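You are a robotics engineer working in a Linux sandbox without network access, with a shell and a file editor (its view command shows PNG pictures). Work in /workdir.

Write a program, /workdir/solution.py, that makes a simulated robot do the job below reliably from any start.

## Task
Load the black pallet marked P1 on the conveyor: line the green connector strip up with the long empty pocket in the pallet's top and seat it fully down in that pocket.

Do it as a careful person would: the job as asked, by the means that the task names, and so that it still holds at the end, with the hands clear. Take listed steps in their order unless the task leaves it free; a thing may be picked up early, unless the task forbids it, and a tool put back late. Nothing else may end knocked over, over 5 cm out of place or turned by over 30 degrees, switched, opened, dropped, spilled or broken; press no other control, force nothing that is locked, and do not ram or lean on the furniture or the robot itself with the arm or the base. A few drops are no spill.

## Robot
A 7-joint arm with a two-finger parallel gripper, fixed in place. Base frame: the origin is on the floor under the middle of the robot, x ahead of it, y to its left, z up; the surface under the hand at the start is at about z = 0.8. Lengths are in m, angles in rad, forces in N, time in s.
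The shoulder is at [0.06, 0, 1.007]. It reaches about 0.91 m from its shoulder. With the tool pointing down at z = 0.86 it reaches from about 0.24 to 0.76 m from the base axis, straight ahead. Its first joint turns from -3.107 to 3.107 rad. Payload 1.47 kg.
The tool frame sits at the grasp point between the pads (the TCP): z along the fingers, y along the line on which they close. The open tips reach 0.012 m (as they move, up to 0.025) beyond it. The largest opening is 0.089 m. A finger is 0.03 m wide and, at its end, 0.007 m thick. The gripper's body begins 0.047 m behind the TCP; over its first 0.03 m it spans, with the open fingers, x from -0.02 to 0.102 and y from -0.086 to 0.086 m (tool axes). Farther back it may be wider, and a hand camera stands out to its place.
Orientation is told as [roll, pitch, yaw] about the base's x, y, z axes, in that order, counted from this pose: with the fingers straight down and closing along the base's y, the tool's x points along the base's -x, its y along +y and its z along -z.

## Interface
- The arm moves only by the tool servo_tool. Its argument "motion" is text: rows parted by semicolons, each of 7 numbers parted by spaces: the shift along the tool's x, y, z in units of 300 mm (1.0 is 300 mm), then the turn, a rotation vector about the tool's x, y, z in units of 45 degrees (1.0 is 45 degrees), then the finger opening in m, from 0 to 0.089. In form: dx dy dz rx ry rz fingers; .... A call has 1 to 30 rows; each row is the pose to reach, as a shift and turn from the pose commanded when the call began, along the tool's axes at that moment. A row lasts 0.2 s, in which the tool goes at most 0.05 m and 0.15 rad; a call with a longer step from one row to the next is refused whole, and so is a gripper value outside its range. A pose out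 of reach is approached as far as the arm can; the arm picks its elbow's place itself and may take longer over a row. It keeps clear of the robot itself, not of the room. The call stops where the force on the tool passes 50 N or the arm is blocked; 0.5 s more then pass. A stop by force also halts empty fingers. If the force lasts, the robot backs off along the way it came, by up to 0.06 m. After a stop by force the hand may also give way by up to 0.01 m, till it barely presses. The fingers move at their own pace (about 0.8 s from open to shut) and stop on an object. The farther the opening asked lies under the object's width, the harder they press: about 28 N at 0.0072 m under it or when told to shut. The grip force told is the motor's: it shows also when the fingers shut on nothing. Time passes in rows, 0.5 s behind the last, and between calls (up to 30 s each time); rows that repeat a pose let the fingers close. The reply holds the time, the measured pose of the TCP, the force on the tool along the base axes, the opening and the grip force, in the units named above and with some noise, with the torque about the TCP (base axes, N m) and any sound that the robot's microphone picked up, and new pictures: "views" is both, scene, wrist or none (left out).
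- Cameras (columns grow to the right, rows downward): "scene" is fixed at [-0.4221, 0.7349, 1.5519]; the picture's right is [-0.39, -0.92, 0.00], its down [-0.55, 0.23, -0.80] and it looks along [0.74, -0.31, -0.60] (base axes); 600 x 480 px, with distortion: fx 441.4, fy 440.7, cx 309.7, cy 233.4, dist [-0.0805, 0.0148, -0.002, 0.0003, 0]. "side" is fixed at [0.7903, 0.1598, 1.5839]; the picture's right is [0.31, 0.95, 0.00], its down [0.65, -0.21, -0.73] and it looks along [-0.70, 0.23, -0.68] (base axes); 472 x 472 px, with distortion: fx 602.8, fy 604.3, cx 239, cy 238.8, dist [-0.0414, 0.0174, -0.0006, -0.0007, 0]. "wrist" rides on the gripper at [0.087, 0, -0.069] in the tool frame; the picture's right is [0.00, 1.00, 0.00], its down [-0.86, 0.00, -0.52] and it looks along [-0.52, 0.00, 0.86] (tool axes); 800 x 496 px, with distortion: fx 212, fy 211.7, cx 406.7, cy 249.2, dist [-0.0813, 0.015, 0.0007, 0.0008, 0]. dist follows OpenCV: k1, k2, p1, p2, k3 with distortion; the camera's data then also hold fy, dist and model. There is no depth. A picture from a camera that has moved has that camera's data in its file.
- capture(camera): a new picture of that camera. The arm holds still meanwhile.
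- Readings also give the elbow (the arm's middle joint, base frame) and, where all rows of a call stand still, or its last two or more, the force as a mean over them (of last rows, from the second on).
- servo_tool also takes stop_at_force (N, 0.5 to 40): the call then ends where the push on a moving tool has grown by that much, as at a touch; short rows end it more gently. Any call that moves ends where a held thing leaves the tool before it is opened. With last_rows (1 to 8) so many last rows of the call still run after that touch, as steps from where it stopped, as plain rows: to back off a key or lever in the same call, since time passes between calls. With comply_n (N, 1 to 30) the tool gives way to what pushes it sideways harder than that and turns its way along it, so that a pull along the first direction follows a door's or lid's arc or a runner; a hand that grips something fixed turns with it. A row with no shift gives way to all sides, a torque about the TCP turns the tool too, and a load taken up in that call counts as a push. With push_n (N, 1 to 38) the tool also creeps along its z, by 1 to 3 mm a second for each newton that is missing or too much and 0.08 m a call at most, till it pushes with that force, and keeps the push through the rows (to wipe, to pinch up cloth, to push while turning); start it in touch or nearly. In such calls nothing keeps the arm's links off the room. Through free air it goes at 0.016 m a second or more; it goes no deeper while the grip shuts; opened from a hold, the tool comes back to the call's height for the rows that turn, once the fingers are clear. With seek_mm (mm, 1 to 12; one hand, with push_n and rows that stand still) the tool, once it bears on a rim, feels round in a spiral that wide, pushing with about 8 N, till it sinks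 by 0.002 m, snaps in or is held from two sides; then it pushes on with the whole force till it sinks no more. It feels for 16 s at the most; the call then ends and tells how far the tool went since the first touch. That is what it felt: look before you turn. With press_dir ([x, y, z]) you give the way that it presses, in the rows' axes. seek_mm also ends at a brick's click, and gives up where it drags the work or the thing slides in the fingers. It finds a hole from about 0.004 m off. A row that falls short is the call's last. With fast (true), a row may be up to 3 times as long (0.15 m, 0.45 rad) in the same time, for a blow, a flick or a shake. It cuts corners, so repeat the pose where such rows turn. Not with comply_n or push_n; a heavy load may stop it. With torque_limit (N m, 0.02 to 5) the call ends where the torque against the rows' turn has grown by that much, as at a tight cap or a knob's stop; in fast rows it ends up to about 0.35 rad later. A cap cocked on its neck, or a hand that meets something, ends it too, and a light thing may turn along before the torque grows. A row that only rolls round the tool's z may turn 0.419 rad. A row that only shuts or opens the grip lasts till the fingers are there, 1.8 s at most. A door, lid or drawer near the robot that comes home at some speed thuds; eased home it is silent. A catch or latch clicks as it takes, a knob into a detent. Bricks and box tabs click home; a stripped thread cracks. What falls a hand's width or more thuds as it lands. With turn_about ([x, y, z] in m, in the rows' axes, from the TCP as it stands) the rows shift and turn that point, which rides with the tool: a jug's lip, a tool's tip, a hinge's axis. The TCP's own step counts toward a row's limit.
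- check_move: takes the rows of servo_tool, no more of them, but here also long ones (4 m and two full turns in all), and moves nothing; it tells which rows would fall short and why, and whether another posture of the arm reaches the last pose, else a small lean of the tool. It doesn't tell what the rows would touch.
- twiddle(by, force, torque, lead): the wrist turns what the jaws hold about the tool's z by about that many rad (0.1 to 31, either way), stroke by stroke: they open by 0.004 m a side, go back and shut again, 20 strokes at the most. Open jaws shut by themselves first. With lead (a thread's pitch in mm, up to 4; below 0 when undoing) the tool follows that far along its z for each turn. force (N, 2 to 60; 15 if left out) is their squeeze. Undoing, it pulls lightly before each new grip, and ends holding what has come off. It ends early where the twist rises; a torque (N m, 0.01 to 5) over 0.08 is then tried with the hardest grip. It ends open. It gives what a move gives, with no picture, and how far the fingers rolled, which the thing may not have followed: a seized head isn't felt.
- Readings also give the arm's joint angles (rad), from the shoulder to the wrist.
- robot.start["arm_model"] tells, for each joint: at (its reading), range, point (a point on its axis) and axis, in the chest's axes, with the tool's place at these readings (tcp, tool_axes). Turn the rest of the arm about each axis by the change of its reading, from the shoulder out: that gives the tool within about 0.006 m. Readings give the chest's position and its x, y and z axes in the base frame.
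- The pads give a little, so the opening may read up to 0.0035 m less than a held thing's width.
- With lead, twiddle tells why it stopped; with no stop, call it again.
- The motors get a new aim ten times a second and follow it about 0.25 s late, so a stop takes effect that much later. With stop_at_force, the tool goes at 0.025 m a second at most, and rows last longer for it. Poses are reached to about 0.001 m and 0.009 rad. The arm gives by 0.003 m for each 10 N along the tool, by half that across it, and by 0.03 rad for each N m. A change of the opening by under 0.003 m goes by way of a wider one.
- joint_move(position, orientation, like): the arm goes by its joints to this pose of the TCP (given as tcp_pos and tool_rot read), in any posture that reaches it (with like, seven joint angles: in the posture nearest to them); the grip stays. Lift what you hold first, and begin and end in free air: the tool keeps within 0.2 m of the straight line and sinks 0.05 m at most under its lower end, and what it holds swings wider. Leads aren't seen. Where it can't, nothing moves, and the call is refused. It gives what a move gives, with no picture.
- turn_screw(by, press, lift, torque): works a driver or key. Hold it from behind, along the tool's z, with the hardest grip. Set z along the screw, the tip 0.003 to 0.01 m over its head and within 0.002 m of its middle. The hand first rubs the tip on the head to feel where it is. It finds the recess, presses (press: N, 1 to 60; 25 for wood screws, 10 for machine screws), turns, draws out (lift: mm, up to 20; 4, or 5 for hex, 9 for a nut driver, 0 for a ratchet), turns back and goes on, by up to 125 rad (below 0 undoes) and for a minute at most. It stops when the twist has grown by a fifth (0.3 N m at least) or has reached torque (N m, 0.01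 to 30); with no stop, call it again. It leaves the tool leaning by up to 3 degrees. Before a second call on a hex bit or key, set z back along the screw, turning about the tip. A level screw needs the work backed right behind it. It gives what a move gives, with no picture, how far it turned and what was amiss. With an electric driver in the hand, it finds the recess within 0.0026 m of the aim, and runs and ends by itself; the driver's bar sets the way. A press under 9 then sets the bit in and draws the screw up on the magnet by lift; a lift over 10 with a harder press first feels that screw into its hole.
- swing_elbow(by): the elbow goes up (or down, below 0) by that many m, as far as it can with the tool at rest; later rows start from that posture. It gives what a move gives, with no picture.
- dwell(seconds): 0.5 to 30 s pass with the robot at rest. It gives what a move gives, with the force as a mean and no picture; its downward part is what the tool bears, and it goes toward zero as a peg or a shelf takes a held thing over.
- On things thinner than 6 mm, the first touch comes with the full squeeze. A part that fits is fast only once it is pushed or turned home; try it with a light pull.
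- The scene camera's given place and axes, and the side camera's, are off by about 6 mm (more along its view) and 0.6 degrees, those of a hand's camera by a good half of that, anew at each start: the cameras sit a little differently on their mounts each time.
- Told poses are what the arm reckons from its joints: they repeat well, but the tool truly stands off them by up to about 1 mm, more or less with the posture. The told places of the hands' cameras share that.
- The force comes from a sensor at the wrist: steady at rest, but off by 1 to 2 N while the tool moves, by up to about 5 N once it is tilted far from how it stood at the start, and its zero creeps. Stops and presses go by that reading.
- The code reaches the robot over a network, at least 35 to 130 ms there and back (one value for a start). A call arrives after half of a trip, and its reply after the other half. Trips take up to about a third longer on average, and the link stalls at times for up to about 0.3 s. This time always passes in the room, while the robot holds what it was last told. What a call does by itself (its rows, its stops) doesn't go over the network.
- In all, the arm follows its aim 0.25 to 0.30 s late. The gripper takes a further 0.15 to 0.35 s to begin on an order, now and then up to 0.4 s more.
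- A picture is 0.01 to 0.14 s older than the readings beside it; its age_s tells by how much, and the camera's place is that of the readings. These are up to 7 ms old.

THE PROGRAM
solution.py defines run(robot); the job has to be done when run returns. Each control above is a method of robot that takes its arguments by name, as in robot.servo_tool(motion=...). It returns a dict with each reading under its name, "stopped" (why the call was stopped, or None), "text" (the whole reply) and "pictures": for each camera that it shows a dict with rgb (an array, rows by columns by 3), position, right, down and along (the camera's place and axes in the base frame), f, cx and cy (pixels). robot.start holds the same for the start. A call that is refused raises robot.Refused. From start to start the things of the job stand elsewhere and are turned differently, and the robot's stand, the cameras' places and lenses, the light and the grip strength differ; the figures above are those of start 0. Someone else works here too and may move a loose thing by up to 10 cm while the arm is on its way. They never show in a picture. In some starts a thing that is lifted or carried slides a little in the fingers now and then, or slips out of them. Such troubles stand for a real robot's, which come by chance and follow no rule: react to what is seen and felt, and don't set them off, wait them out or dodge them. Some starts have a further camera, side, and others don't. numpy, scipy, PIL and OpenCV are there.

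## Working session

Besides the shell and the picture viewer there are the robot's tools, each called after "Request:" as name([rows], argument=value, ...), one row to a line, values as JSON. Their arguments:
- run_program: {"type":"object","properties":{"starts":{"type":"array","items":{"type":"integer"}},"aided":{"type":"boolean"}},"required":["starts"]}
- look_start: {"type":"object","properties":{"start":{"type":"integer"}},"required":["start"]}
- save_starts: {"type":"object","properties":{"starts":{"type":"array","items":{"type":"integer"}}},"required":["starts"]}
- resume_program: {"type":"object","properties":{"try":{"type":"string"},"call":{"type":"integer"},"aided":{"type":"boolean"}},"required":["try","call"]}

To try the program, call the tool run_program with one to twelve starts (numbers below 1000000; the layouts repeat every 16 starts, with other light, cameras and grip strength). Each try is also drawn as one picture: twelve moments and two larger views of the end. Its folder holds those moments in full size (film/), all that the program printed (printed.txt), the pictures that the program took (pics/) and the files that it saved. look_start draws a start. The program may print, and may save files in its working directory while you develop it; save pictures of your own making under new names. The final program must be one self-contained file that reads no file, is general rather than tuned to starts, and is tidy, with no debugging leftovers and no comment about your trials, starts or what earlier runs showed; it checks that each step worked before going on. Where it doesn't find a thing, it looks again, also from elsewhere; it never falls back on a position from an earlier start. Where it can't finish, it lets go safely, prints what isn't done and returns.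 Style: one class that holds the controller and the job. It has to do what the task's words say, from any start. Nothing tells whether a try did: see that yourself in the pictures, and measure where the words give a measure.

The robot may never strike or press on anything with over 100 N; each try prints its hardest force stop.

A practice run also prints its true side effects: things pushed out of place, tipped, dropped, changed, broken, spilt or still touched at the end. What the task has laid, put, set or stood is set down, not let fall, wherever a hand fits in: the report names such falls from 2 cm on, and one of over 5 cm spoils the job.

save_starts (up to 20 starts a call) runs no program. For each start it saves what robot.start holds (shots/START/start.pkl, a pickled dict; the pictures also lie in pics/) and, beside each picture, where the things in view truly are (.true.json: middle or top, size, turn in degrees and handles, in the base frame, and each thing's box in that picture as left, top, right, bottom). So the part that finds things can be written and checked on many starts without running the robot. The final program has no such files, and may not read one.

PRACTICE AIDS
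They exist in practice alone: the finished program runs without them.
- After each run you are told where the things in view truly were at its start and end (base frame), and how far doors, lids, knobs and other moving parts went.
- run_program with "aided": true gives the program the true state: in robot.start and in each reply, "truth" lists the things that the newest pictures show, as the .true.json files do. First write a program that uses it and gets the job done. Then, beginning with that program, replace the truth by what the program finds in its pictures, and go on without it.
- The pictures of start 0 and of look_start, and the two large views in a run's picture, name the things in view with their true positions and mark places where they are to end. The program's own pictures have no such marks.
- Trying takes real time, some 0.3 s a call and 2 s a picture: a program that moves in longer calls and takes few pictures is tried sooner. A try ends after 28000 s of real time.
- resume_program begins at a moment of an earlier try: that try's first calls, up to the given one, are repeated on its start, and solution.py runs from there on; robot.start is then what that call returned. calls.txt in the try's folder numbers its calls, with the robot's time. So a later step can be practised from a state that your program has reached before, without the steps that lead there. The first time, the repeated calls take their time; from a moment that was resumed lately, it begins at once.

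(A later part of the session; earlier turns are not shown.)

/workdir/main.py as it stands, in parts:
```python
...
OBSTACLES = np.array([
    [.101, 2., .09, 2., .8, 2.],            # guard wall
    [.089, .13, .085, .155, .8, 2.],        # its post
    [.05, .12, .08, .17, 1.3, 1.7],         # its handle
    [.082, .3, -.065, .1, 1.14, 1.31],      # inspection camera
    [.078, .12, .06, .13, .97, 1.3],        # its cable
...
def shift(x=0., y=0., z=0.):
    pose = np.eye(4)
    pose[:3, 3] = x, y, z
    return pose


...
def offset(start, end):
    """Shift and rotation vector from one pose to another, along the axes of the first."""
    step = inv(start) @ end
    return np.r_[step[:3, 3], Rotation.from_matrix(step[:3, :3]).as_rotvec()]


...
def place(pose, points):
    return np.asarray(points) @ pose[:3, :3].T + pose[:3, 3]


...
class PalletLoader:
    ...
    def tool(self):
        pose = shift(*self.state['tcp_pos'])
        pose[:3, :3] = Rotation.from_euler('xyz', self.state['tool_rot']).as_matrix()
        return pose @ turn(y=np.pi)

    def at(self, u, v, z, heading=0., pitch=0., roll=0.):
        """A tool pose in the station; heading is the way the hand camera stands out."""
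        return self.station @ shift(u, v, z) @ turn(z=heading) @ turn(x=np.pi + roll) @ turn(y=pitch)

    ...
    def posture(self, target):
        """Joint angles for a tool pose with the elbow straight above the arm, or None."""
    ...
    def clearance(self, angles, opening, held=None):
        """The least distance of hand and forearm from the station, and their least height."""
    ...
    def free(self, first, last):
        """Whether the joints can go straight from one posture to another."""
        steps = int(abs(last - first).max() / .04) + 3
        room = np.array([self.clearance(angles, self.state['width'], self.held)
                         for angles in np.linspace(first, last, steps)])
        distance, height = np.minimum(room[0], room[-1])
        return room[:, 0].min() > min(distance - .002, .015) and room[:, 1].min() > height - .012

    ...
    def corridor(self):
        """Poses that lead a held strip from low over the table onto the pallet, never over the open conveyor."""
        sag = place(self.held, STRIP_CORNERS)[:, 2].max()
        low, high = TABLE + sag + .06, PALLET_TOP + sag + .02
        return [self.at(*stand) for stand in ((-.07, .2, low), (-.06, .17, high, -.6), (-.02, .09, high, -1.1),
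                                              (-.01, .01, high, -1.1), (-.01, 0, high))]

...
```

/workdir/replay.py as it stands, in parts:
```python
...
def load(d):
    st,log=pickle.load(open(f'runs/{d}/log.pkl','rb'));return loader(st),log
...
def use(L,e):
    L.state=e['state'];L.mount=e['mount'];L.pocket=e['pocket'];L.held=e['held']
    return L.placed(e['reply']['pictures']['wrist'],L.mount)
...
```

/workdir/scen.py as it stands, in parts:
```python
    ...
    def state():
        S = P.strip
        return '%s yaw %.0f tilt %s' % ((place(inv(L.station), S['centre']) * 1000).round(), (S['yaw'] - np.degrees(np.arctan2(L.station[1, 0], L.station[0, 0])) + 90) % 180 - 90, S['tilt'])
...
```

```bash
cd /workdir && ls; cat tracer.py; cat scen.py; cat tr.sh; cat t_plan.py; cat t_turn.py; cat t_lean.py; ls runs
```

```text
base_explore.py
cal004.pkl
collect.py
dev.py
main.py
main_v1.py
pics
replay.py
runs
scen.py
shots
show.py
solution.py
start0
t_all.py
t_cal.py
t_coarse.py
t_face.py
t_lean.py
t_map.py
t_plan.py
t_turn.py
t_vis.py
tools_list.py
tr.sh
tracer.py
vis0.py
vis1.py
vis2.py
vis3.py
vis4.py
vis5.py


import pickle
np.set_printoptions(suppress=True, linewidth=200)
class Proxy:
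    def __init__(s, robot):
        s.r = robot; s.start = robot.start; s.Refused = robot.Refused; s.log = []; s.stack = []; s.last = robot.start; s.strip = None; s.lines = []
        s.note(robot.start)
    def note(s, reply):
        for t in reply.get('truth', []):
            if t['name'] == 'connector strip': s.strip = t
    def __getattr__(s, name):
        def call(**kw):
            reply = getattr(s.r, name)(**kw); s.note(reply)
            if 'tcp_pos' in reply: s.last = reply
            s.log.append(dict(kind=name, stack=list(s.stack), kw=kw, reply=reply, state=s.last, mount=s.L.mount.copy(), pocket=s.L.pocket, held=s.L.held))
            txt = reply['text']
            odd = [l for l in txt.split('\n') if any(k in l for k in ('leant', 'out of reach', 'blocked', 'left the tool', 'sound'))]
            if odd: s.say('   ! call %d %s %s' % (len(s.log), '/'.join(s.stack), odd))
            return reply
        return call
    def say(s, t): s.lines.append(t)
def traced(P, L, name):
    f = getattr(L, name)
    def g(*a, **k):
        P.stack.append(name); n = len(P.log); out = 'raise'
        try:
            r = f(*a, **k); out = r if isinstance(r, (bool, np.bool_, type(None))) else ''
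            return r
        except RuntimeError as e:
            out = 'RAISE %s' % e; raise
        finally:
            P.stack.pop()
            if name not in QUIET and len(P.log) > n:
                S = P.strip; w = ''
                if S and L.station is not None:
                    w = 'strip %s yaw %.1f tilt %s' % (place(inv(L.station), S['centre']).round(4), (S['yaw'] - np.degrees(np.arctan2(L.station[1, 0], L.station[0, 0])) + 90) % 180 - 90, S['tilt'])
                P.say('%s%s calls %d-%d t %.0f -> %s %s q %s' % (' ' * len(P.stack), name, n + 1, len(P.log), P.last['time_s'], out, w, np.round(P.last['joint angles'], 1)))
    setattr(L, name, g)
QUIET = ('travel', 'straight', 'sight_held', 'set_fingers', 'release', 'fetch')
def run(robot):
    P = Proxy(robot); L = PalletLoader(P); P.L = L
    for name in ('find_pallet', 'find_strip', 'slide', 'pick', 'set_down', 'carry', 'insert', 'seated') + QUIET: traced(P, L, name)
    try: SCENARIO(L) if 'SCENARIO' in globals() else L.run()
    finally:
        pickle.dump((robot.start, P.log), open('log.pkl', 'wb')); open('trace.txt', 'w').write('\n'.join(P.lines) + '\n')


def SCENARIO(L):
    P = L.robot
    rng = np.random.default_rng(int(P.start['pictures']['wrist']['rgb'].sum()))
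    def state():
        S = P.strip
        return '%s yaw %.0f tilt %s' % ((place(inv(L.station), S['centre']) * 1000).round(), (S['yaw'] - np.degrees(np.arctan2(L.station[1, 0], L.station[0, 0])) + 90) % 180 - 90, S['tilt'])
    def grab():
        for _ in range(8):
            try:
                if L.opening != OPEN: L.set_fingers(OPEN)
                L.fetch(L.find_strip())
                if L.held is not None: L.sight_held(L.look()); return
            except RuntimeError as e: P.say('grab: %s' % e)
        raise SystemExit
    def let_go():
        L.held = None; L.set_fingers(.06); L.set_fingers(.06)
    def drop(v):
        def f():
            c = L.corridor(); high = L.tool()[2, 3] > PALLET_TOP
            stand = L.at(np.interp(v, [.01, .09, .17], [-.01, -.02, -.06]), v, c[1][2, 3], np.interp(v, [.09, .17], [-1.1, -.6]), rng.uniform(-.2, .2), rng.uniform(-.1, .1))
            L.travel(*([c[3]] if high else c[:2]), stand); let_go()
        return f
    def rolled(sign):
        def f():
            if L.tool()[2, 3] > PALLET_TOP: L.travel(*L.corridor()[-2::-1])
            for h in np.radians([0, 30, -30, 60, -60, 90, -90, 120, -120]):
                p = L.at(-.12, .27, .9, h, 0, sign * 1.15)
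                if L.reachable(p, .06): break
            L.travel(p); let_go(); L.straight(p @ shift(z=-.05))
        return f
    def flipped():
        L.free_hand()
        orig = L.orient
        L.orient = lambda pic, s, e: orig(pic, s, e) @ (turn(x=np.pi) if L.held is None and norm(offset(s, pic['pose'])[:3]) < .21 else np.eye(4))
        for _ in range(5):
            L.attempt(L.step if L.held is None else L.free_hand); L.look()
            if P.strip['tilt'] > 170 and L.held is None: break
        L.orient = orig
    def rim(dx, dy, yaw):
        def f():
            L.carry()
            p = L.pocket @ shift(dx, dy, 0) @ turn(z=yaw) @ inv(L.pocket) @ L.seat(L.held, .012)
            L.straight(p); L.straight(shift(z=-.012) @ p, .002, stop_at_force=3); L.release()
        return f
    M = dict(flip=flipped, rollp=rolled(1), rollm=rolled(-1), d14=drop(.14), d10=drop(.1), d08=drop(.08), d065=drop(.065), d05=drop(.05), d02=drop(.02),
             rimx=rim(-.004, 0, 0), rimX=rim(.0035, 0, 0), rimy=rim(0, .0035, 0), rimY=rim(0, -.003, 0), rimyaw=rim(0, 0, .12))
    L.set_fingers(OPEN); L.find_pallet()
    names = list(rng.permutation(POOL)[:COUNT])
    for name in names:
        P.say('#### ' + name)
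        try:
            grab(); M[name]()
        except RuntimeError as e: P.say('mishap failed: %s' % e)
        except SystemExit: print('grab failed'); break
        L.look(); before = state(); n = len(P.log); steps = 0; done = False
        while not done and steps < 10:
            steps += 1
            try: done = (L.step if L.held is None else L.free_hand)()
            except (RuntimeError, P.Refused) as e: P.say('setback: %s' % e)
        line = '%s: %s -> %s steps %d calls %d-%d: %s' % (name, before, done, steps, n + 1, len(P.log), state()); P.say(line); print(line)
        if not done: break
#!/bin/bash
# compact trace
sed -e 's/ calls / /; s/-> None //; s/strip //; s/  */ /g' runs/$1/trace.txt | grep -v '^ *find_strip' | cut -c1-${2:-150}
from t_coarse import *
np.set_printoptions(suppress=True,linewidth=200)
def setup(i):
    s,th=dev.load(i);L=loader(s);L.pocket=shift(*th['P1 pocket']['top'])@turn(z=np.radians(th['P1 pocket']['yaw']));L.station=shift(z=-.98)@L.pocket;L.opening=OPEN
    return L,th
def brief(L,P):
    Q=inv(L.station)@P;h=np.arctan2(Q[1,0]+Q[0,1],Q[0,0]-Q[1,1]);return 'h %.0f lean %.0f q %s cl %.3f'%(np.degrees(h),np.degrees(np.arccos(min(1,-Q[2,2]))),L.posture(P).round(1),L.clearance(L.posture(P),OPEN)[0])
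if __name__=='__main__':
  for i in range(16):
    L,th=setup(i);S=th['connector strip'];G=shift(*S['centre'])@turn(z=np.radians(S['yaw']))
    if G[:3,0]@G[:3,3]<0: G=G@turn(z=np.pi)
    t=time.time();a,P=L.plan(G);print(i,a.__name__,brief(L,P),(offset(G,P)[0]*1000).round(),'%.1fs'%(time.time()-t),'start',(L.posture(L.tool())-L.state['joint angles']).round(1))
from t_plan import *
class Stop(Exception): pass
for i in range(16):
    L,th=setup(i);out=[]
    def trav(*t): raise Stop(t[-1])
    L.travel=trav
    def tryit(G,g):
        L.held=inv(g)@G;L.tool=lambda:g;L.state=dict(L.state,width=.015 if L.resting(G)[1]%2 else .03)
        try: L.turn_over(G)
        except Stop as s:
            P=shift(z=-.05)@s.args[0];r=brief(L,P);S=P@L.held;L.held=None;return r,S
        except RuntimeError as e: L.held=None;return 'FAIL '+str(e),None
    for q in (1,3):
        G=L.station@shift(-.1,.25,.815)@turn(z=.5)@turn(x=q*np.pi/2);a,g=L.plan(G);out.append(tryit(G,g)[0][:16])
    G=L.station@shift(-.1,.25,.8075)@turn(z=1.2)@turn(x=np.pi);g=L.plan_grasp(G);r,S=tryit(G,g);out.append('flat '+r[:14])
    if S is not None:
        a,g=L.plan(S);out.append('grasp '+brief(L,g));r,S=tryit(S,g);out.append('topple '+r)
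    L.state['width']=.03
    L.held=shift(z=.0225)@turn(x=np.pi);Q=[L.posture(p) for p in L.corridor()]
    print(i,' | '.join(out),'corr',''.join('y' if L.free(a,b) else 'N' for a,b in zip(Q,Q[1:])),'%.2f'%min(q[3] for q in Q),flush=True)
import sys
from replay import *
for d in sys.argv[1:]:
    d=d.split('/')[-1];L,log=load(d)
    for k,e in enumerate(log,1):
        txt=e['reply']['text']
        if 'leant' in txt:
            L.state=e['state'];L.pocket=e['pocket'];L.station=shift(z=-L.pocket[2,3])@L.pocket;q=np.array(L.state['joint angles'])
            P,J,A=L.forward(q);S=inv(L.station);m=L.posture(L.tool())
            print(d,k,[l for l in txt.split('\n') if 'leant' in l],'q',q.round(2),'model',m.round(2),np.round(L.clearance(m,.046),3),np.round(L.clearance(q,.046),3))
            print('   tcp',place(S,P[:3,3]).round(3),'z',(S[:3,:3]@P[:3,2]).round(2),'J4..7',place(S,J[3:]).round(3).tolist(),'axis6',(S[:3,:3]@A[5]).round(2),'base',S[:2,3].round(2))
003_start0
004_start0
004_start1
004_start10
004_start13
004_start15
004_start2
005_start21
006_start18
007_start32
007_start33
007_start34
007_start47
008_start35
008_start36
008_start37
008_start38
008_start39
008_start40
008_start41
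008_start42
008_start43
008_start44
008_start45
008_start47
009_start48
009_start50
009_start51
009_start61
```

```bash
cd /workdir && cat replay.py show.py dev.py t_coarse.py | head -120; python3 t_lean.py runs/009* runs/008* 2>&1 | head -50; python3 -c "
import pickle
s=pickle.load(open('shots/0/start.pkl','rb'));import numpy as np
np.set_printoptions(suppress=True,precision=4)
for k,v in s['arm_model'].items(): print(k,np.array(v))
"
```

```text
import sys,pickle,glob
from t_coarse import *
np.set_printoptions(suppress=True,linewidth=220)
def load(d):
    st,log=pickle.load(open(f'runs/{d}/log.pkl','rb'));return loader(st),log
def truth(e):
    S=[t for t in e['reply'].get('truth',[]) if t['name']=='connector strip']
    return S[0] if S else None
def use(L,e):
    L.state=e['state'];L.mount=e['mount'];L.pocket=e['pocket'];L.held=e['held']
    return L.placed(e['reply']['pictures']['wrist'],L.mount)
if __name__=='__main__':
    L,log=load(sys.argv[1]);a,b=map(int,sys.argv[2:4]);seat=[]
    for k,e in enumerate(log,1):
        if not a<=k<=b: continue
        if e['kind']!='capture':
            L.state=e['state'];r=e['reply']
            print(k,'/'.join(e['stack']),(offset(e['pocket'],L.tool())[:3]*1000).round(1),r['force'],r['ft_torque'],r['width'],(r['stopped'] or '')[:50]);continue
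        pic=use(L,e);S=truth(e)
        if S is None: print(k,'no truth');continue
        G=shift(*S['centre'])@turn(z=np.radians(S['yaw']))
        if (pic['pose'][:3,3]-G[:3,3])@G[:3,0]<0: G=G@turn(z=np.pi)
        E=L.sight_strip(pic,G if L.held is None else L.tool()@L.held)
        if E is None: print(k,'   none');continue
        if E[:3,0]@G[:3,0]<0: E=E@turn(z=np.pi)
        o=offset(G,E);tp=L.tinted(pic);p=offset(L.pocket,E)
        print(k,'   see',(o[:3]*1000).round(1),np.degrees(o[3:]).round(1),'tilt',S['tilt'],'iou %.2f'%L.overlap(tp,next(L.green_outlines(tp)),E),'| pocket',(p[:3]*1000).round(1),np.degrees(p[3:]).round(1),'foot %.1f'%(L.foot_height(E)*1000),S['foot_top_z'])
        if 'seated' in e['stack']:
            seat.append(tp)
            if len(seat)==3:
                L.follow_pocket(seat);E=L.fit_edges(seat,E,[.005,.005,.005,.1,.1,.1]);print('  FOOT',(place(inv(L.pocket)@E,STRIP_CORNERS[::2])*1000).round(1).tolist());seat=[]
import sys
from replay import *
def panel(L,e,size=(260,200),zoom=3):
    pic=use(L,e);S=truth(e);tp=L.tinted(pic)
    G=shift(*S['centre'])@turn(z=np.radians(S['yaw']))
    if (pic['pose'][:3,3]-G[:3,3])@G[:3,0]<0: G=G@turn(z=np.pi)
    E=L.sight_strip(pic,G if L.held is None else L.tool()@L.held)
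    c=L.project(pic,G[:3,3]).round().astype(int);x0,y0=max(c[0]-size[0]//2,0),max(c[1]-size[1]//2,0)
    im=cv2.copyMakeBorder(pic['rgb'],0,300,0,300,cv2.BORDER_CONSTANT)[y0:y0+size[1],x0:x0+size[0]]
    im=(255*(im/255.)**.6).astype(np.uint8)
    im=cv2.resize(im,None,fx=zoom,fy=zoom,interpolation=cv2.INTER_CUBIC)
    f=lambda p:tuple(int(round(v)) for v in (np.array(p)-(x0,y0)+.5)*zoom-.5)
    for o in [next(L.green_outlines(tp),[])]:
        for p in o: cv2.circle(im,f(p),2,(255,255,0),-1)
    if E is not None:
        pts,px,n=L.find_edges(tp,E,2)
        for p in px: cv2.circle(im,f(p),1,(255,0,0),-1)
        for p in L.project(pic,place(E,STRIP_CORNERS)): cv2.circle(im,f(p),3,(0,200,255),1)
    for p in L.project(pic,place(G,STRIP_CORNERS)): cv2.circle(im,f(p),3,(255,0,255),1)
    return im
if __name__=='__main__':
    ims=[]
    for a in sys.argv[1:]:
        d,k=a.split(':');L,log=load(d);ims.append(panel(L,log[int(k)-1],(200,240)))
    cv2.imwrite('pics/show.png',np.hstack(ims)[...,::-1])
import pickle,json,glob,numpy as np,cv2
def load(i):
    s=pickle.load(open(f'shots/{i}/start.pkl','rb'))
    th={}
    for f in glob.glob(f'shots/{i}/pics/*.true.json'):
        for t in json.load(open(f))['things']:
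            th.setdefault(t['name'],t)
    return s,th
def cell(th):
    p=th['P1 pocket']; a=np.radians(p['yaw'])
    R=np.array([[np.cos(a),-np.sin(a),0],[np.sin(a),np.cos(a),0],[0,0,1]])
    o=np.array(p['top']).copy(); o[2]=0
    return o,R
def proj(c,P):
    P=np.asarray(P,float); d=P-np.array(c['position'])
    x=d@np.array(c['right']);y=d@np.array(c['down']);z=d@np.array(c['along'])
    x=x/z;y=y/z;r2=x*x+y*y;k1,k2,p1,p2,k3=c['dist']
    g=1+k1*r2+k2*r2**2+k3*r2**3
    xd=x*g+2*p1*x*y+p2*(r2+2*x*x); yd=y*g+p1*(r2+2*y*y)+2*p2*x*y
    return np.stack([c['f']*xd+c['cx'],c['fy']*yd+c['cy']],-1)
def ray(c,px):
    K=np.array([[c['f'],0,c['cx']],[0,c['fy'],c['cy']],[0,0,1]])
    n=cv2.undistortPointsIter(np.array(px,float).reshape(-1,1,2),K,np.array(c['dist'],float),None,None,(3,50,1e-9)).reshape(-1,2)
    d=n[:,:1]*np.array(c['right'])+n[:,1:]*np.array(c['down'])+np.array(c['along'])
    return d/np.linalg.norm(d,axis=1,keepdims=True)
def ortho(c,o,R,z,ur,vr,res):
    u=np.arange(ur[0],ur[1],res);v=np.arange(vr[1],vr[0],-res)
    U,V=np.meshgrid(u,v)
    P=o+U[...,None]*R[:,0]+V[...,None]*R[:,1]; P[...,2]=z
    m=proj(c,P).astype(np.float32)
    return cv2.remap(np.ascontiguousarray(c['rgb']),m[...,0],m[...,1],cv2.INTER_CUBIC)
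def tri(obs):
    A=np.zeros((3,3));b=np.zeros(3);L=[]
    for i,c,px in obs:
        s,th=load(i);o,R=cell(th);cam=s['pictures'][c]
        d=ray(cam,px)[0]@R;p=(np.array(cam['position'])-o)@R
        M=np.eye(3)-np.outer(d,d);A+=M;b+=M@p;L.append((M,p))
    X=np.linalg.solve(A,b)
    return X.round(3),[round(float(np.linalg.norm(M@(X-p))),3) for M,p in L]
import sys,time,types
from main import *
import dev
def loader(start):
    return PalletLoader(types.SimpleNamespace(start=start,Refused=KeyError))
if __name__=='__main__':
  for i in map(int,sys.argv[1:]):
    s,th=dev.load(i);L=loader(s);T=shift(*th['P1 pocket']['top'])@turn(z=np.radians(th['P1 pocket']['yaw']))
    out=[]
    for cams in (('scene','wrist'),('scene','wrist','side')):
        t=time.time();P,lead=L.spot_pallet([L.placed(s['pictures'][c]) for c in cams]);o=offset(T,P)
        out.append('%s %.0f lead %.2f %.1fs'%((o[:2]*1000).round(),np.degrees(o[5]),lead,time.time()-t))
    print(i,' | '.join(out),flush=True)
009_start48 69 ['the wrist leant on something, up to 54 N'] q [ 1.23  0.63 -0.26  1.54  0.65  1.68  0.56] model [1.04 0.61 0.   1.55 0.54 1.62 0.63] [0.037 0.846] [0.037 0.845]
   tcp [-0.122  0.238  0.876] z [-0.63  0.37 -0.68] J4..7 [[-0.347, 0.077, 1.214], [-0.023, 0.136, 1.092], [-0.023, 0.136, 1.092], [-0.027, 0.184, 0.978]] axis6 [0.12 0.92 0.38] base [-0.59  0.04]
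009_start48 71 ['the wrist leant on something, up to 16 N'] q [ 1.21  0.64 -0.26  1.48  0.64  1.73  0.57] model [1.02 0.62 0.   1.49 0.53 1.67 0.64] [0.027 0.857] [0.027 0.857]
   tcp [-0.114  0.234  0.889] z [-0.64  0.36 -0.68] J4..7 [[-0.343, 0.074, 1.211], [-0.014, 0.131, 1.103], [-0.014, 0.131, 1.103], [-0.018, 0.18, 0.99]] axis6 [0.11 0.92 0.39] base [-0.59  0.04]
009_start48 150 ['the wrist leant on something, up to 53 N'] q [ 1.06  0.61 -0.03  1.55  0.55  1.62  0.62] model [1.04 0.61 0.   1.55 0.53 1.62 0.63] [0.037 0.844] [0.037 0.843]
   tcp [-0.122  0.239  0.874] z [-0.63  0.36 -0.69] J4..7 [[-0.341, 0.054, 1.216], [-0.024, 0.134, 1.088], [-0.024, 0.134, 1.088], [-0.027, 0.186, 0.976]] axis6 [0.06 0.91 0.41] base [-0.59  0.04]
009_start48 152 ['the wrist leant on something, up to 21 N'] q [ 1.04  0.63 -0.03  1.48  0.54  1.68  0.64] model [1.02 0.63 0.   1.49 0.52 1.68 0.65] [0.026 0.856] [0.025 0.855]
   tcp [-0.113  0.233  0.886] z [-0.64  0.35 -0.68] J4..7 [[-0.336, 0.051, 1.212], [-0.012, 0.128, 1.1], [-0.012, 0.128, 1.1], [-0.016, 0.18, 0.988]] axis6 [0.05 0.91 0.42] base [-0.59  0.04]
009_start48 154 ['the wrist leant on something, up to 22 N'] q [ 1.37  0.19 -0.08  2.04  0.    0.9   1.04] model [ 1.3   0.19  0.    2.04 -0.02  0.9   1.06] [0.094 0.866] [0.093 0.866]
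   tcp [-0.105  0.241  0.89 ] z [ 0.02 -0.01 -1.  ] J4..7 [[-0.453, 0.052, 1.285], [-0.175, 0.206, 1.136], [-0.175, 0.206, 1.136], [-0.107, 0.242, 1.04]] axis6 [-0.49  0.87 -0.01] base [-0.59  0.04]
009_start50 83 ['the wrist leant on something, up to 8 N'] q [-0.02  0.17 -0.61  2.41  1.25  1.27 -2.53] model [-0.61  0.14  0.    2.42  1.19  1.19 -2.5 ] [0.018 0.847] [0.019 0.846]
   tcp [-0.114  0.281  0.871] z [ 0.43  0.75 -0.5 ] J4..7 [[-0.436, 0.311, 1.289], [-0.242, 0.144, 1.048], [-0.242, 0.144, 1.048], [-0.179, 0.168, 0.946]] axis6 [ 0.85 -0.16  0.5 ] base [-0.59  0.34]
009_start50 119 ['the wrist leant on something, up to 40 N'] q [-0.26  0.24 -0.28  2.41  1.32  1.18 -2.59] model [-0.52  0.23  0.    2.41  1.29  1.13 -2.58] [0.041 0.815] [0.041 0.815]
   tcp [-0.1    0.307  0.84 ] z [ 0.42  0.76 -0.5 ] J4..7 [[-0.417, 0.299, 1.28], [-0.224, 0.167, 1.018], [-0.224, 0.167, 1.018], [-0.164, 0.193, 0.914]] axis6 [ 0.87 -0.19  0.45] base [-0.59  0.34]
009_start50 121 ['the wrist leant on something, up to 12 N'] q [-0.25  0.2  -0.28  2.42  1.31  1.18 -2.57] model [-0.52  0.2   0.    2.43  1.28  1.14 -2.56] [0.047 0.823] [0.047 0.822]
   tcp [-0.103  0.311  0.847] z [ 0.42  0.76 -0.5 ] J4..7 [[-0.425, 0.302, 1.284], [-0.227, 0.171, 1.025], [-0.227, 0.171, 1.025], [-0.166, 0.197, 0.922]] axis6 [ 0.87 -0.17  0.47] base [-0.59  0.34]
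009_start50 149 ['the wrist leant on something, up to 4 N'] q [-0.39  0.26 -0.12  2.4   1.34  1.14 -2.6 ] model [-0.51  0.25  0.    2.4   1.32  1.11 -2.6 ] [0.043 0.806] [0.043 0.805]
   tcp [-0.096  0.31   0.83 ] z [ 0.43  0.75 -0.5 ] J4..7 [[-0.414, 0.289, 1.277], [-0.22, 0.171, 1.009], [-0.22, 0.171, 1.009], [-0.161, 0.197, 0.905]] axis6 [ 0.87 -0.21  0.44] base [-0.59  0.34]
009_start50 152 ['the wrist leant on something, up to 14 N'] q [-0.44  0.15 -0.18  2.41  1.21  1.21 -2.52] model [-0.61  0.14  0.    2.41  1.19  1.19 -2.51] [0.017 0.845] [0.017 0.845]
   tcp [-0.113  0.279  0.87 ] z [ 0.43  0.75 -0.5 ] J4..7 [[-0.446, 0.295, 1.289], [-0.243, 0.142, 1.046], [-0.243, 0.142, 1.046], [-0.178, 0.167, 0.945]] axis6 [ 0.85 -0.15  0.51] base [-0.59  0.34]
at [ 0.7123 -0.1911  0.0038  1.3383  0.0007  1.994  -2.4255]
range [[-3.0543  3.0543]
 [-2.0246  2.0595]
 [-3.0543  3.0543]
 [-0.0524  3.1591]
 [-3.0543  3.0543]
 [-1.6581  3.1067]
 [-3.0543  3.0543]]
point [[ 0.06    0.      0.    ]
 [ 0.06    0.      0.    ]
 [ 0.0179 -0.0364  0.2877]
 [ 0.0568 -0.0025  0.2976]
 [ 0.2681  0.1817  0.5091]
 [ 0.2681  0.1817  0.5091]
 [ 0.3255  0.2316  0.4121]]
axis [[ 0.      0.      1.    ]
 [-0.6536  0.7568  0.    ]
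 [-0.1437 -0.1241  0.9818]
 [-0.6565  0.7543 -0.0007]
 [ 0.6874  0.5987  0.411 ]
 [-0.6567  0.7541 -0.0001]
 [ 0.0003  0.0001 -1.    ]]
slides [False False False False False False False]
tcp [0.3255 0.2316 0.2623]
tool_axes [[-1.     -0.0004 -0.0003]
 [-0.0004  1.      0.0001]
 [ 0.0003  0.0001 -1.    ]]
```

View /workdir/start0/pics/000_scene.png

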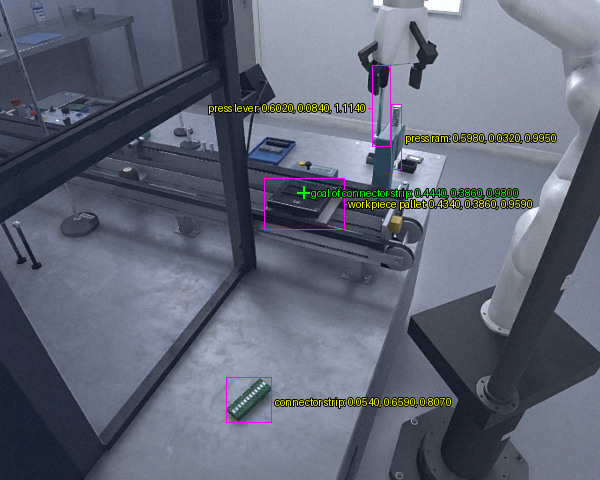

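```bash
cd /workdir && cat > t_lean2.py <<'E'
import sys,glob
from replay import *
def dist(L,pts):
    p=place(inv(L.station),pts)[:,None];gap=np.maximum(OBSTACLES[:,0::2]-p,p-OBSTACLES[:,1::2]);d=norm(np.maximum(gap,0),axis=2)+np.minimum(gap.max(axis=2),0)
    return d.min(),d.min(axis=0).argmin()
a=np.linspace(0,2*np.pi,24,endpoint=False)
for d in ('009_start48','009_start50'):
    L,log=load(d)
    for k,e in enumerate(log,1):
        if 'leant' in e['reply']['text']:
            L.state=e['state'];L.pocket=e['pocket'];L.station=shift(z=-L.pocket[2,3])@L.pocket
            print(d,k,['%.3f/%d'%dist(L,place(L.tool(),np.c_[.04*np.cos(a),.04*np.sin(a),0*a-b])) for b in (.247,.27,.29,.31,.33)],'/'.join(e['stack']))
E
python3 t_lean2.py; ls runs/009_start50/film | head -20
```

```text
009_start48 69 ['0.020/4', '0.005/4', '-0.008/4', '-0.018/4', '-0.020/4'] set_down/release/straight
009_start48 71 ['0.010/4', '-0.004/4', '-0.015/4', '-0.019/1', '-0.027/0'] straight
009_start48 150 ['0.021/4', '0.005/4', '-0.007/4', '-0.016/1', '-0.020/4'] set_down/release/straight
009_start48 152 ['0.010/4', '-0.005/4', '-0.014/4', '-0.020/1', '-0.028/0'] straight
009_start48 154 ['0.169/0', '0.170/0', '0.170/0', '0.168/2', '0.158/2'] fetch/travel
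009_start50 83 ['0.003/9', '-0.013/9', '-0.007/9', '0.003/9', '0.015/9'] fetch/pick/straight
009_start50 119 ['0.012/6', '-0.002/7', '-0.003/9', '-0.017/9', '-0.017/9'] fetch/pick/straight
009_start50 121 ['0.015/6', '0.003/7', '-0.000/9', '-0.014/9', '-0.009/9'] straight
009_start50 149 ['0.016/6', '-0.002/6', '-0.005/6', '-0.013/9', '-0.021/9'] fetch/pick/straight
009_start50 152 ['0.002/9', '-0.014/9', '-0.009/9', '0.001/9', '0.013/9'] fetch/pick/straight
00_0s.png
01_27s.png
02_46s.png
03_66s.png
04_82s.png
05_108s.png
06_122s.png
07_147s.png
08_175s.png
09_209s.png
10_247s.png
11_286s.png
```

```bash
cd /workdir && ./tr.sh 009_start61 | tail -40; ./tr.sh 009_start48 | tail -22
```

```text
find_102-102 t 160 -> strip [-0.0127 -0.0037 0.992 ] yaw -15.8 tilt 0 q [ 0.4 0. -0.2 1.8 0. 1.3 0.6]
 pick 105-109 t 171 [-0.0217 -0.0017 1.046 ] yaw -15.8 tilt 1 q [ 0.4 -0.2 -0.1 2. -0.2 1.2 0.6]
setback: there is no free way for the hand
 ! call 112 set_down/travel ['stopped in row 26: the held thing left the tool; the commanded pose is now the measured one']
set_down 112-112 t 179 -> RAISE the slipped out of the fingers strip [-0.0633 0.1861 0.807 ] yaw -22.8 tilt 0 q [ 0.5 0.2 0.2 2. -0. 1. 0.7]
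setback: the slipped out of the fingers
find_115-115 t 182 -> strip [-0.0633 0.1861 0.807 ] yaw -22.8 tilt 0 q [ 0.5 0.2 0.2 1.9 -0. 1. 0.7]
 pick 118-122 t 191 [-0.0643 0.1851 0.867 ] yaw -22.8 tilt 0 q [ 0.5 0.2 0.1 2. -0. 0.9 1. ]
carry 124-125 t 198 [-0.0107 0.0003 1.009 ] yaw 0.2 tilt 0 q [ 0.3 0. -0. 1.9 -0. 1.3 0.2]
insert 126-134 t 207 [0.0003 0.0003 0.987 ] yaw 0.2 tilt 0 q [ 0.3 0. -0. 1.8 0. 1.3 0.2]
find_136-136 t 209 -> strip [0.0003 0.0003 0.987 ] yaw 0.2 tilt 0 q [ 0.3 0. -0. 1.8 0. 1.3 0.2]
seated 137-142 t 217 -> True [0.0003 0.0003 0.987 ] yaw 0.2 tilt 0 q [ 0.2 -0.1 -0.1 1.9 -0. 1.3 -0.6]
rollm: [-83. 206. 807.] yaw -14 tilt 0 -> True steps 6 86-142: [ 0. 0. 987.] yaw 0 tilt 0
#### flip
find_143-143 t 217 -> strip [0.0003 0.0003 0.987 ] yaw 0.2 tilt 0 q [ 0.2 -0.1 -0.1 1.9 -0. 1.3 -0.6]
 pick 146-150 t 228 [-0.0097 0.0003 1.043 ] yaw 0.2 tilt 5 q [ 0.2 -0.2 0.1 2. -0. 1.1 0.3]
set_down 153-158 t 246 [-0.1406 0.2609 0.807 ] yaw -0.8 tilt 0 q [ 0.5 0.1 0.4 2.3 -0.4 0.7 1.3]
find_161-161 t 248 -> strip [-0.1406 0.2609 0.807 ] yaw -0.8 tilt 0 q [ 0.5 0. 0.4 2.3 -0.4 0.7 1.2]
 pick 165-169 t 258 [-0.1755 0.2588 0.847 ] yaw 0.2 tilt 0 q [ 1.2 0.1 0. 2.5 -1.5 1. 2.5]
set_down 171-175 t 270 [-0.1417 0.2949 0.807 ] yaw -89.8 tilt 180 q [ 1. 1.1 0.2 0.7 -0.6 2.1 -0.5]
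find_179-179 t 272 -> strip [-0.1417 0.2949 0.807 ] yaw -89.8 tilt 180 q [ 1. 1.1 0.2 0.7 -0.6 2.1 -0.5]
 pick 182-186 t 281 [-0.1427 0.2949 0.867 ] yaw -89.8 tilt 180 q [ 0.4 0.3 0.5 1.9 -0.2 0.9 -0.6]
set_down 188-192 t 291 [-0.1386 0.2599 0.807 ] yaw 0.2 tilt 180 q [ 0.6 0.2 0.3 2.1 -0.1 0.9 0.9]
find_195-195 t 294 -> strip [-0.1386 0.2599 0.807 ] yaw 0.2 tilt 180 q [ 0.6 0.2 0.3 2. -0.1 0.9 0.9]
 pick 198-202 t 304 [-0.1735 0.2588 0.847 ] yaw 0.2 tilt 180 q [ 0.9 0.1 0.3 2.5 -1.5 1. 2.5]
 ! call 204 set_down/travel ['stopped in row 17: the held thing left the tool; the commanded pose is now the measured one']
set_down 204-204 t 309 -> RAISE the slipped out of the fingers strip [-0.1192 0.144 0.815 ] yaw -4.8 tilt 90 q [ 0.9 0.4 0.4 1.8 -1. 1.5 0.4]
setback: the slipped out of the fingers
find_207-207 t 312 -> strip [-0.1192 0.144 0.815 ] yaw -4.8 tilt 90 q [ 0.9 0.4 0.4 1.8 -1. 1.5 0.4]
 slide 210-214 t 326 [-0.1345 0.2319 0.815 ] yaw -5.8 tilt 90 q [ 0.5 0.1 0.3 2.1 -0. 0.9 0.9]
find_217-217 t 330 -> strip [-0.1345 0.2319 0.815 ] yaw -5.8 tilt 90 q [ 0.5 0.1 0.3 2.1 -0. 1. 0.9]
 pick 220-224 t 338 [-0.1355 0.2309 0.875 ] yaw -5.8 tilt 90 q [ 0.5 0.1 0.3 2.1 -0. 0.9 0.9]
set_down 226-230 t 349 [-0.1325 0.2569 0.807 ] yaw 59.2 tilt 0 q [ 0.2 0.5 0.4 1.7 0.5 1.3 -0.7]
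find_233-233 t 351 -> strip [-0.1325 0.2569 0.807 ] yaw 59.2 tilt 0 q [ 0.2 0.5 0.4 1.7 0.4 1.4 -0.7]
 pick 236-240 t 360 [-0.1315 0.2569 0.867 ] yaw 59.2 tilt 0 q [ 0.5 0.2 0.3 2. -0.1 0.9 -0.2]
carry 242-244 t 369 [-0.0097 -0.0007 1.007 ] yaw 0.2 tilt 1 q [ 0.3 0. -0.1 1.9 -0. 1.3 0.2]
insert 245-250 t 376 [0.0013 0.0003 0.987 ] yaw 0.2 tilt 0 q [ 0.3 0. -0.1 1.8 0. 1.3 0.2]
find_252-252 t 378 -> strip [0.0013 0.0003 0.987 ] yaw 0.2 tilt 0 q [ 0.3 0. -0.1 1.8 0. 1.3 0.2]
seated 253-258 t 386 -> True [0.0013 0.0003 0.987 ] yaw 0.2 tilt 0 q [ 0.3 -0.1 -0.1 1.9 -0. 1.3 -0.6]
flip: [-142. 295. 807.] yaw -90 tilt 180 -> True steps 6 178-258: [ 1. 0. 987.] yaw 0 tilt 0
 ! call 165 insert/straight ['hardest press of base, trunk or arm so far: 54 N']
 ! call 167 insert/straight ['hardest press of base, trunk or arm so far: 54 N']
 ! call 169 insert/straight ['hardest press of base, trunk or arm so far: 54 N']
 ! call 171 insert/release/set_fingers ['hardest press of base, trunk or arm so far: 54 N']
 ! call 172 insert/release/straight ['hardest press of base, trunk or arm so far: 54 N']
insert 164-172 t 278 [0.0002 0.0004 0.987 ] yaw 0.2 tilt 0 q [ 1. 0.2 -0.2 1.6 0. 1.4 -0. ]
 ! call 173 set_fingers ['hardest press of base, trunk or arm so far: 54 N']
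find_174-174 t 280 -> strip [0.0002 0.0004 0.987 ] yaw 0.2 tilt 0 q [ 1. 0.2 -0.2 1.6 0. 1.4 -0. ]
setback: there is no free way for the hand
find_175-175 t 280 -> strip [0.0002 0.0004 0.987 ] yaw 0.2 tilt 0 q [ 1. 0.2 -0.2 1.6 0. 1.4 -0. ]
setback: there is no free way for the hand
find_176-176 t 280 -> strip [0.0002 0.0004 0.987 ] yaw 0.2 tilt 0 q [ 1. 0.2 -0.2 1.6 0. 1.4 -0. ]
setback: there is no free way for the hand
find_177-177 t 280 -> strip [0.0002 0.0004 0.987 ] yaw 0.2 tilt 0 q [ 1. 0.2 -0.2 1.6 0. 1.4 -0. ]
setback: there is no free way for the hand
find_178-178 t 280 -> strip [0.0002 0.0004 0.987 ] yaw 0.2 tilt 0 q [ 1. 0.2 -0.2 1.6 0. 1.4 -0. ]
setback: there is no free way for the hand
find_179-179 t 280 -> strip [0.0002 0.0004 0.987 ] yaw 0.2 tilt 0 q [ 1. 0.2 -0.2 1.6 0. 1.4 -0. ]
setback: there is no free way for the hand
find_180-180 t 280 -> strip [0.0002 0.0004 0.987 ] yaw 0.2 tilt 0 q [ 1. 0.2 -0.2 1.6 0. 1.4 -0. ]
setback: there is no free way for the hand
rollp: [-88. 298. 807.] yaw 70 tilt 180 -> False steps 10 116-180: [ 0. 0. 987.] yaw 0 tilt 0
```

```bash
cd /workdir && cat > t_free.py <<'E'
from replay import *
def prof(L,a,b):
    return (np.array([L.clearance(q,L.state['width'],L.held) for q in np.linspace(a,b,9)]).T*1000).round().tolist()
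L,log=load('009_start48');e=log[173];use(L,e);L.station=shift(z=-L.pocket[2,3])@L.pocket
print(offset(L.pocket,L.tool()).round(3),L.state['width'])
a=L.posture(L.tool())
for st in [(-.04, 0, 1.04), (-.03, .035, 1.04, -.8), (-.03, -.035, 1.04, .8)]:
    b=L.posture(L.at(*st));print(prof(L,a,b),L.free(a,b));a=b
L,log=load('009_start61');e=log[109];use(L,e);L.station=shift(z=-L.pocket[2,3])@L.pocket
print(e['stack'],offset(L.pocket,L.tool()).round(3),L.state['width'])
a=L.posture(L.tool())
for p in L.corridor()[::-1]:
    b=L.posture(p);print(prof(L,a,b),L.free(a,b));a=b
E
python3 t_free.py
```

```text
[ 0.001  0.001  0.05   3.135  0.005 -0.016] 0.046
[[11.0, 9.0, 9.0, 12.0, 16.0, 21.0, 19.0, 19.0, 21.0], [1005.0, 1007.0, 1009.0, 1010.0, 1011.0, 1013.0, 1014.0, 1015.0, 1016.0]] False
[[21.0, 19.0, 19.0, 19.0, 19.0, 20.0, 22.0, 25.0, 29.0], [1016.0, 1016.0, 1016.0, 1016.0, 1016.0, 1016.0, 1016.0, 1016.0, 1016.0]] True
[[29.0, 20.0, 17.0, 17.0, 17.0, 17.0, 17.0, 20.0, 29.0], [1016.0, 1016.0, 1016.0, 1016.0, 1016.0, 1016.0, 1016.0, 1016.0, 1016.0]] True
[] [-0.026  0.001  0.096  3.056 -0.42   0.347] 0.03
[[18.0, 12.0, 7.0, 2.0, -2.0, -6.0, -0.0, 7.0, 7.0], [1042.0, 1037.0, 1032.0, 1026.0, 1021.0, 1016.0, 1010.0, 1005.0, 1000.0]] False
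[[7.0, 5.0, 6.0, 7.0, 11.0, 14.0, 15.0, 22.0, 25.0], [1000.0, 1000.0, 1000.0, 1000.0, 1000.0, 1000.0, 1000.0, 1000.0, 1000.0]] True
[[25.0, 25.0, 25.0, 25.0, 25.0, 25.0, 25.0, 25.0, 25.0], [1000.0, 1000.0, 1000.0, 1000.0, 1000.0, 1000.0, 1000.0, 1000.0, 1000.0]] True
[[25.0, 25.0, 25.0, 27.0, 31.0, 32.0, 33.0, 35.0, 38.0], [1000.0, 1000.0, 1000.0, 1000.0, 1000.0, 1000.0, 1000.0, 1000.0, 1000.0]] True
[[38.0, 34.0, 35.0, 39.0, 39.0, 42.0, 47.0, 50.0, 52.0], [1000.0, 982.0, 965.0, 947.0, 929.0, 912.0, 894.0, 877.0, 860.0]] True
```

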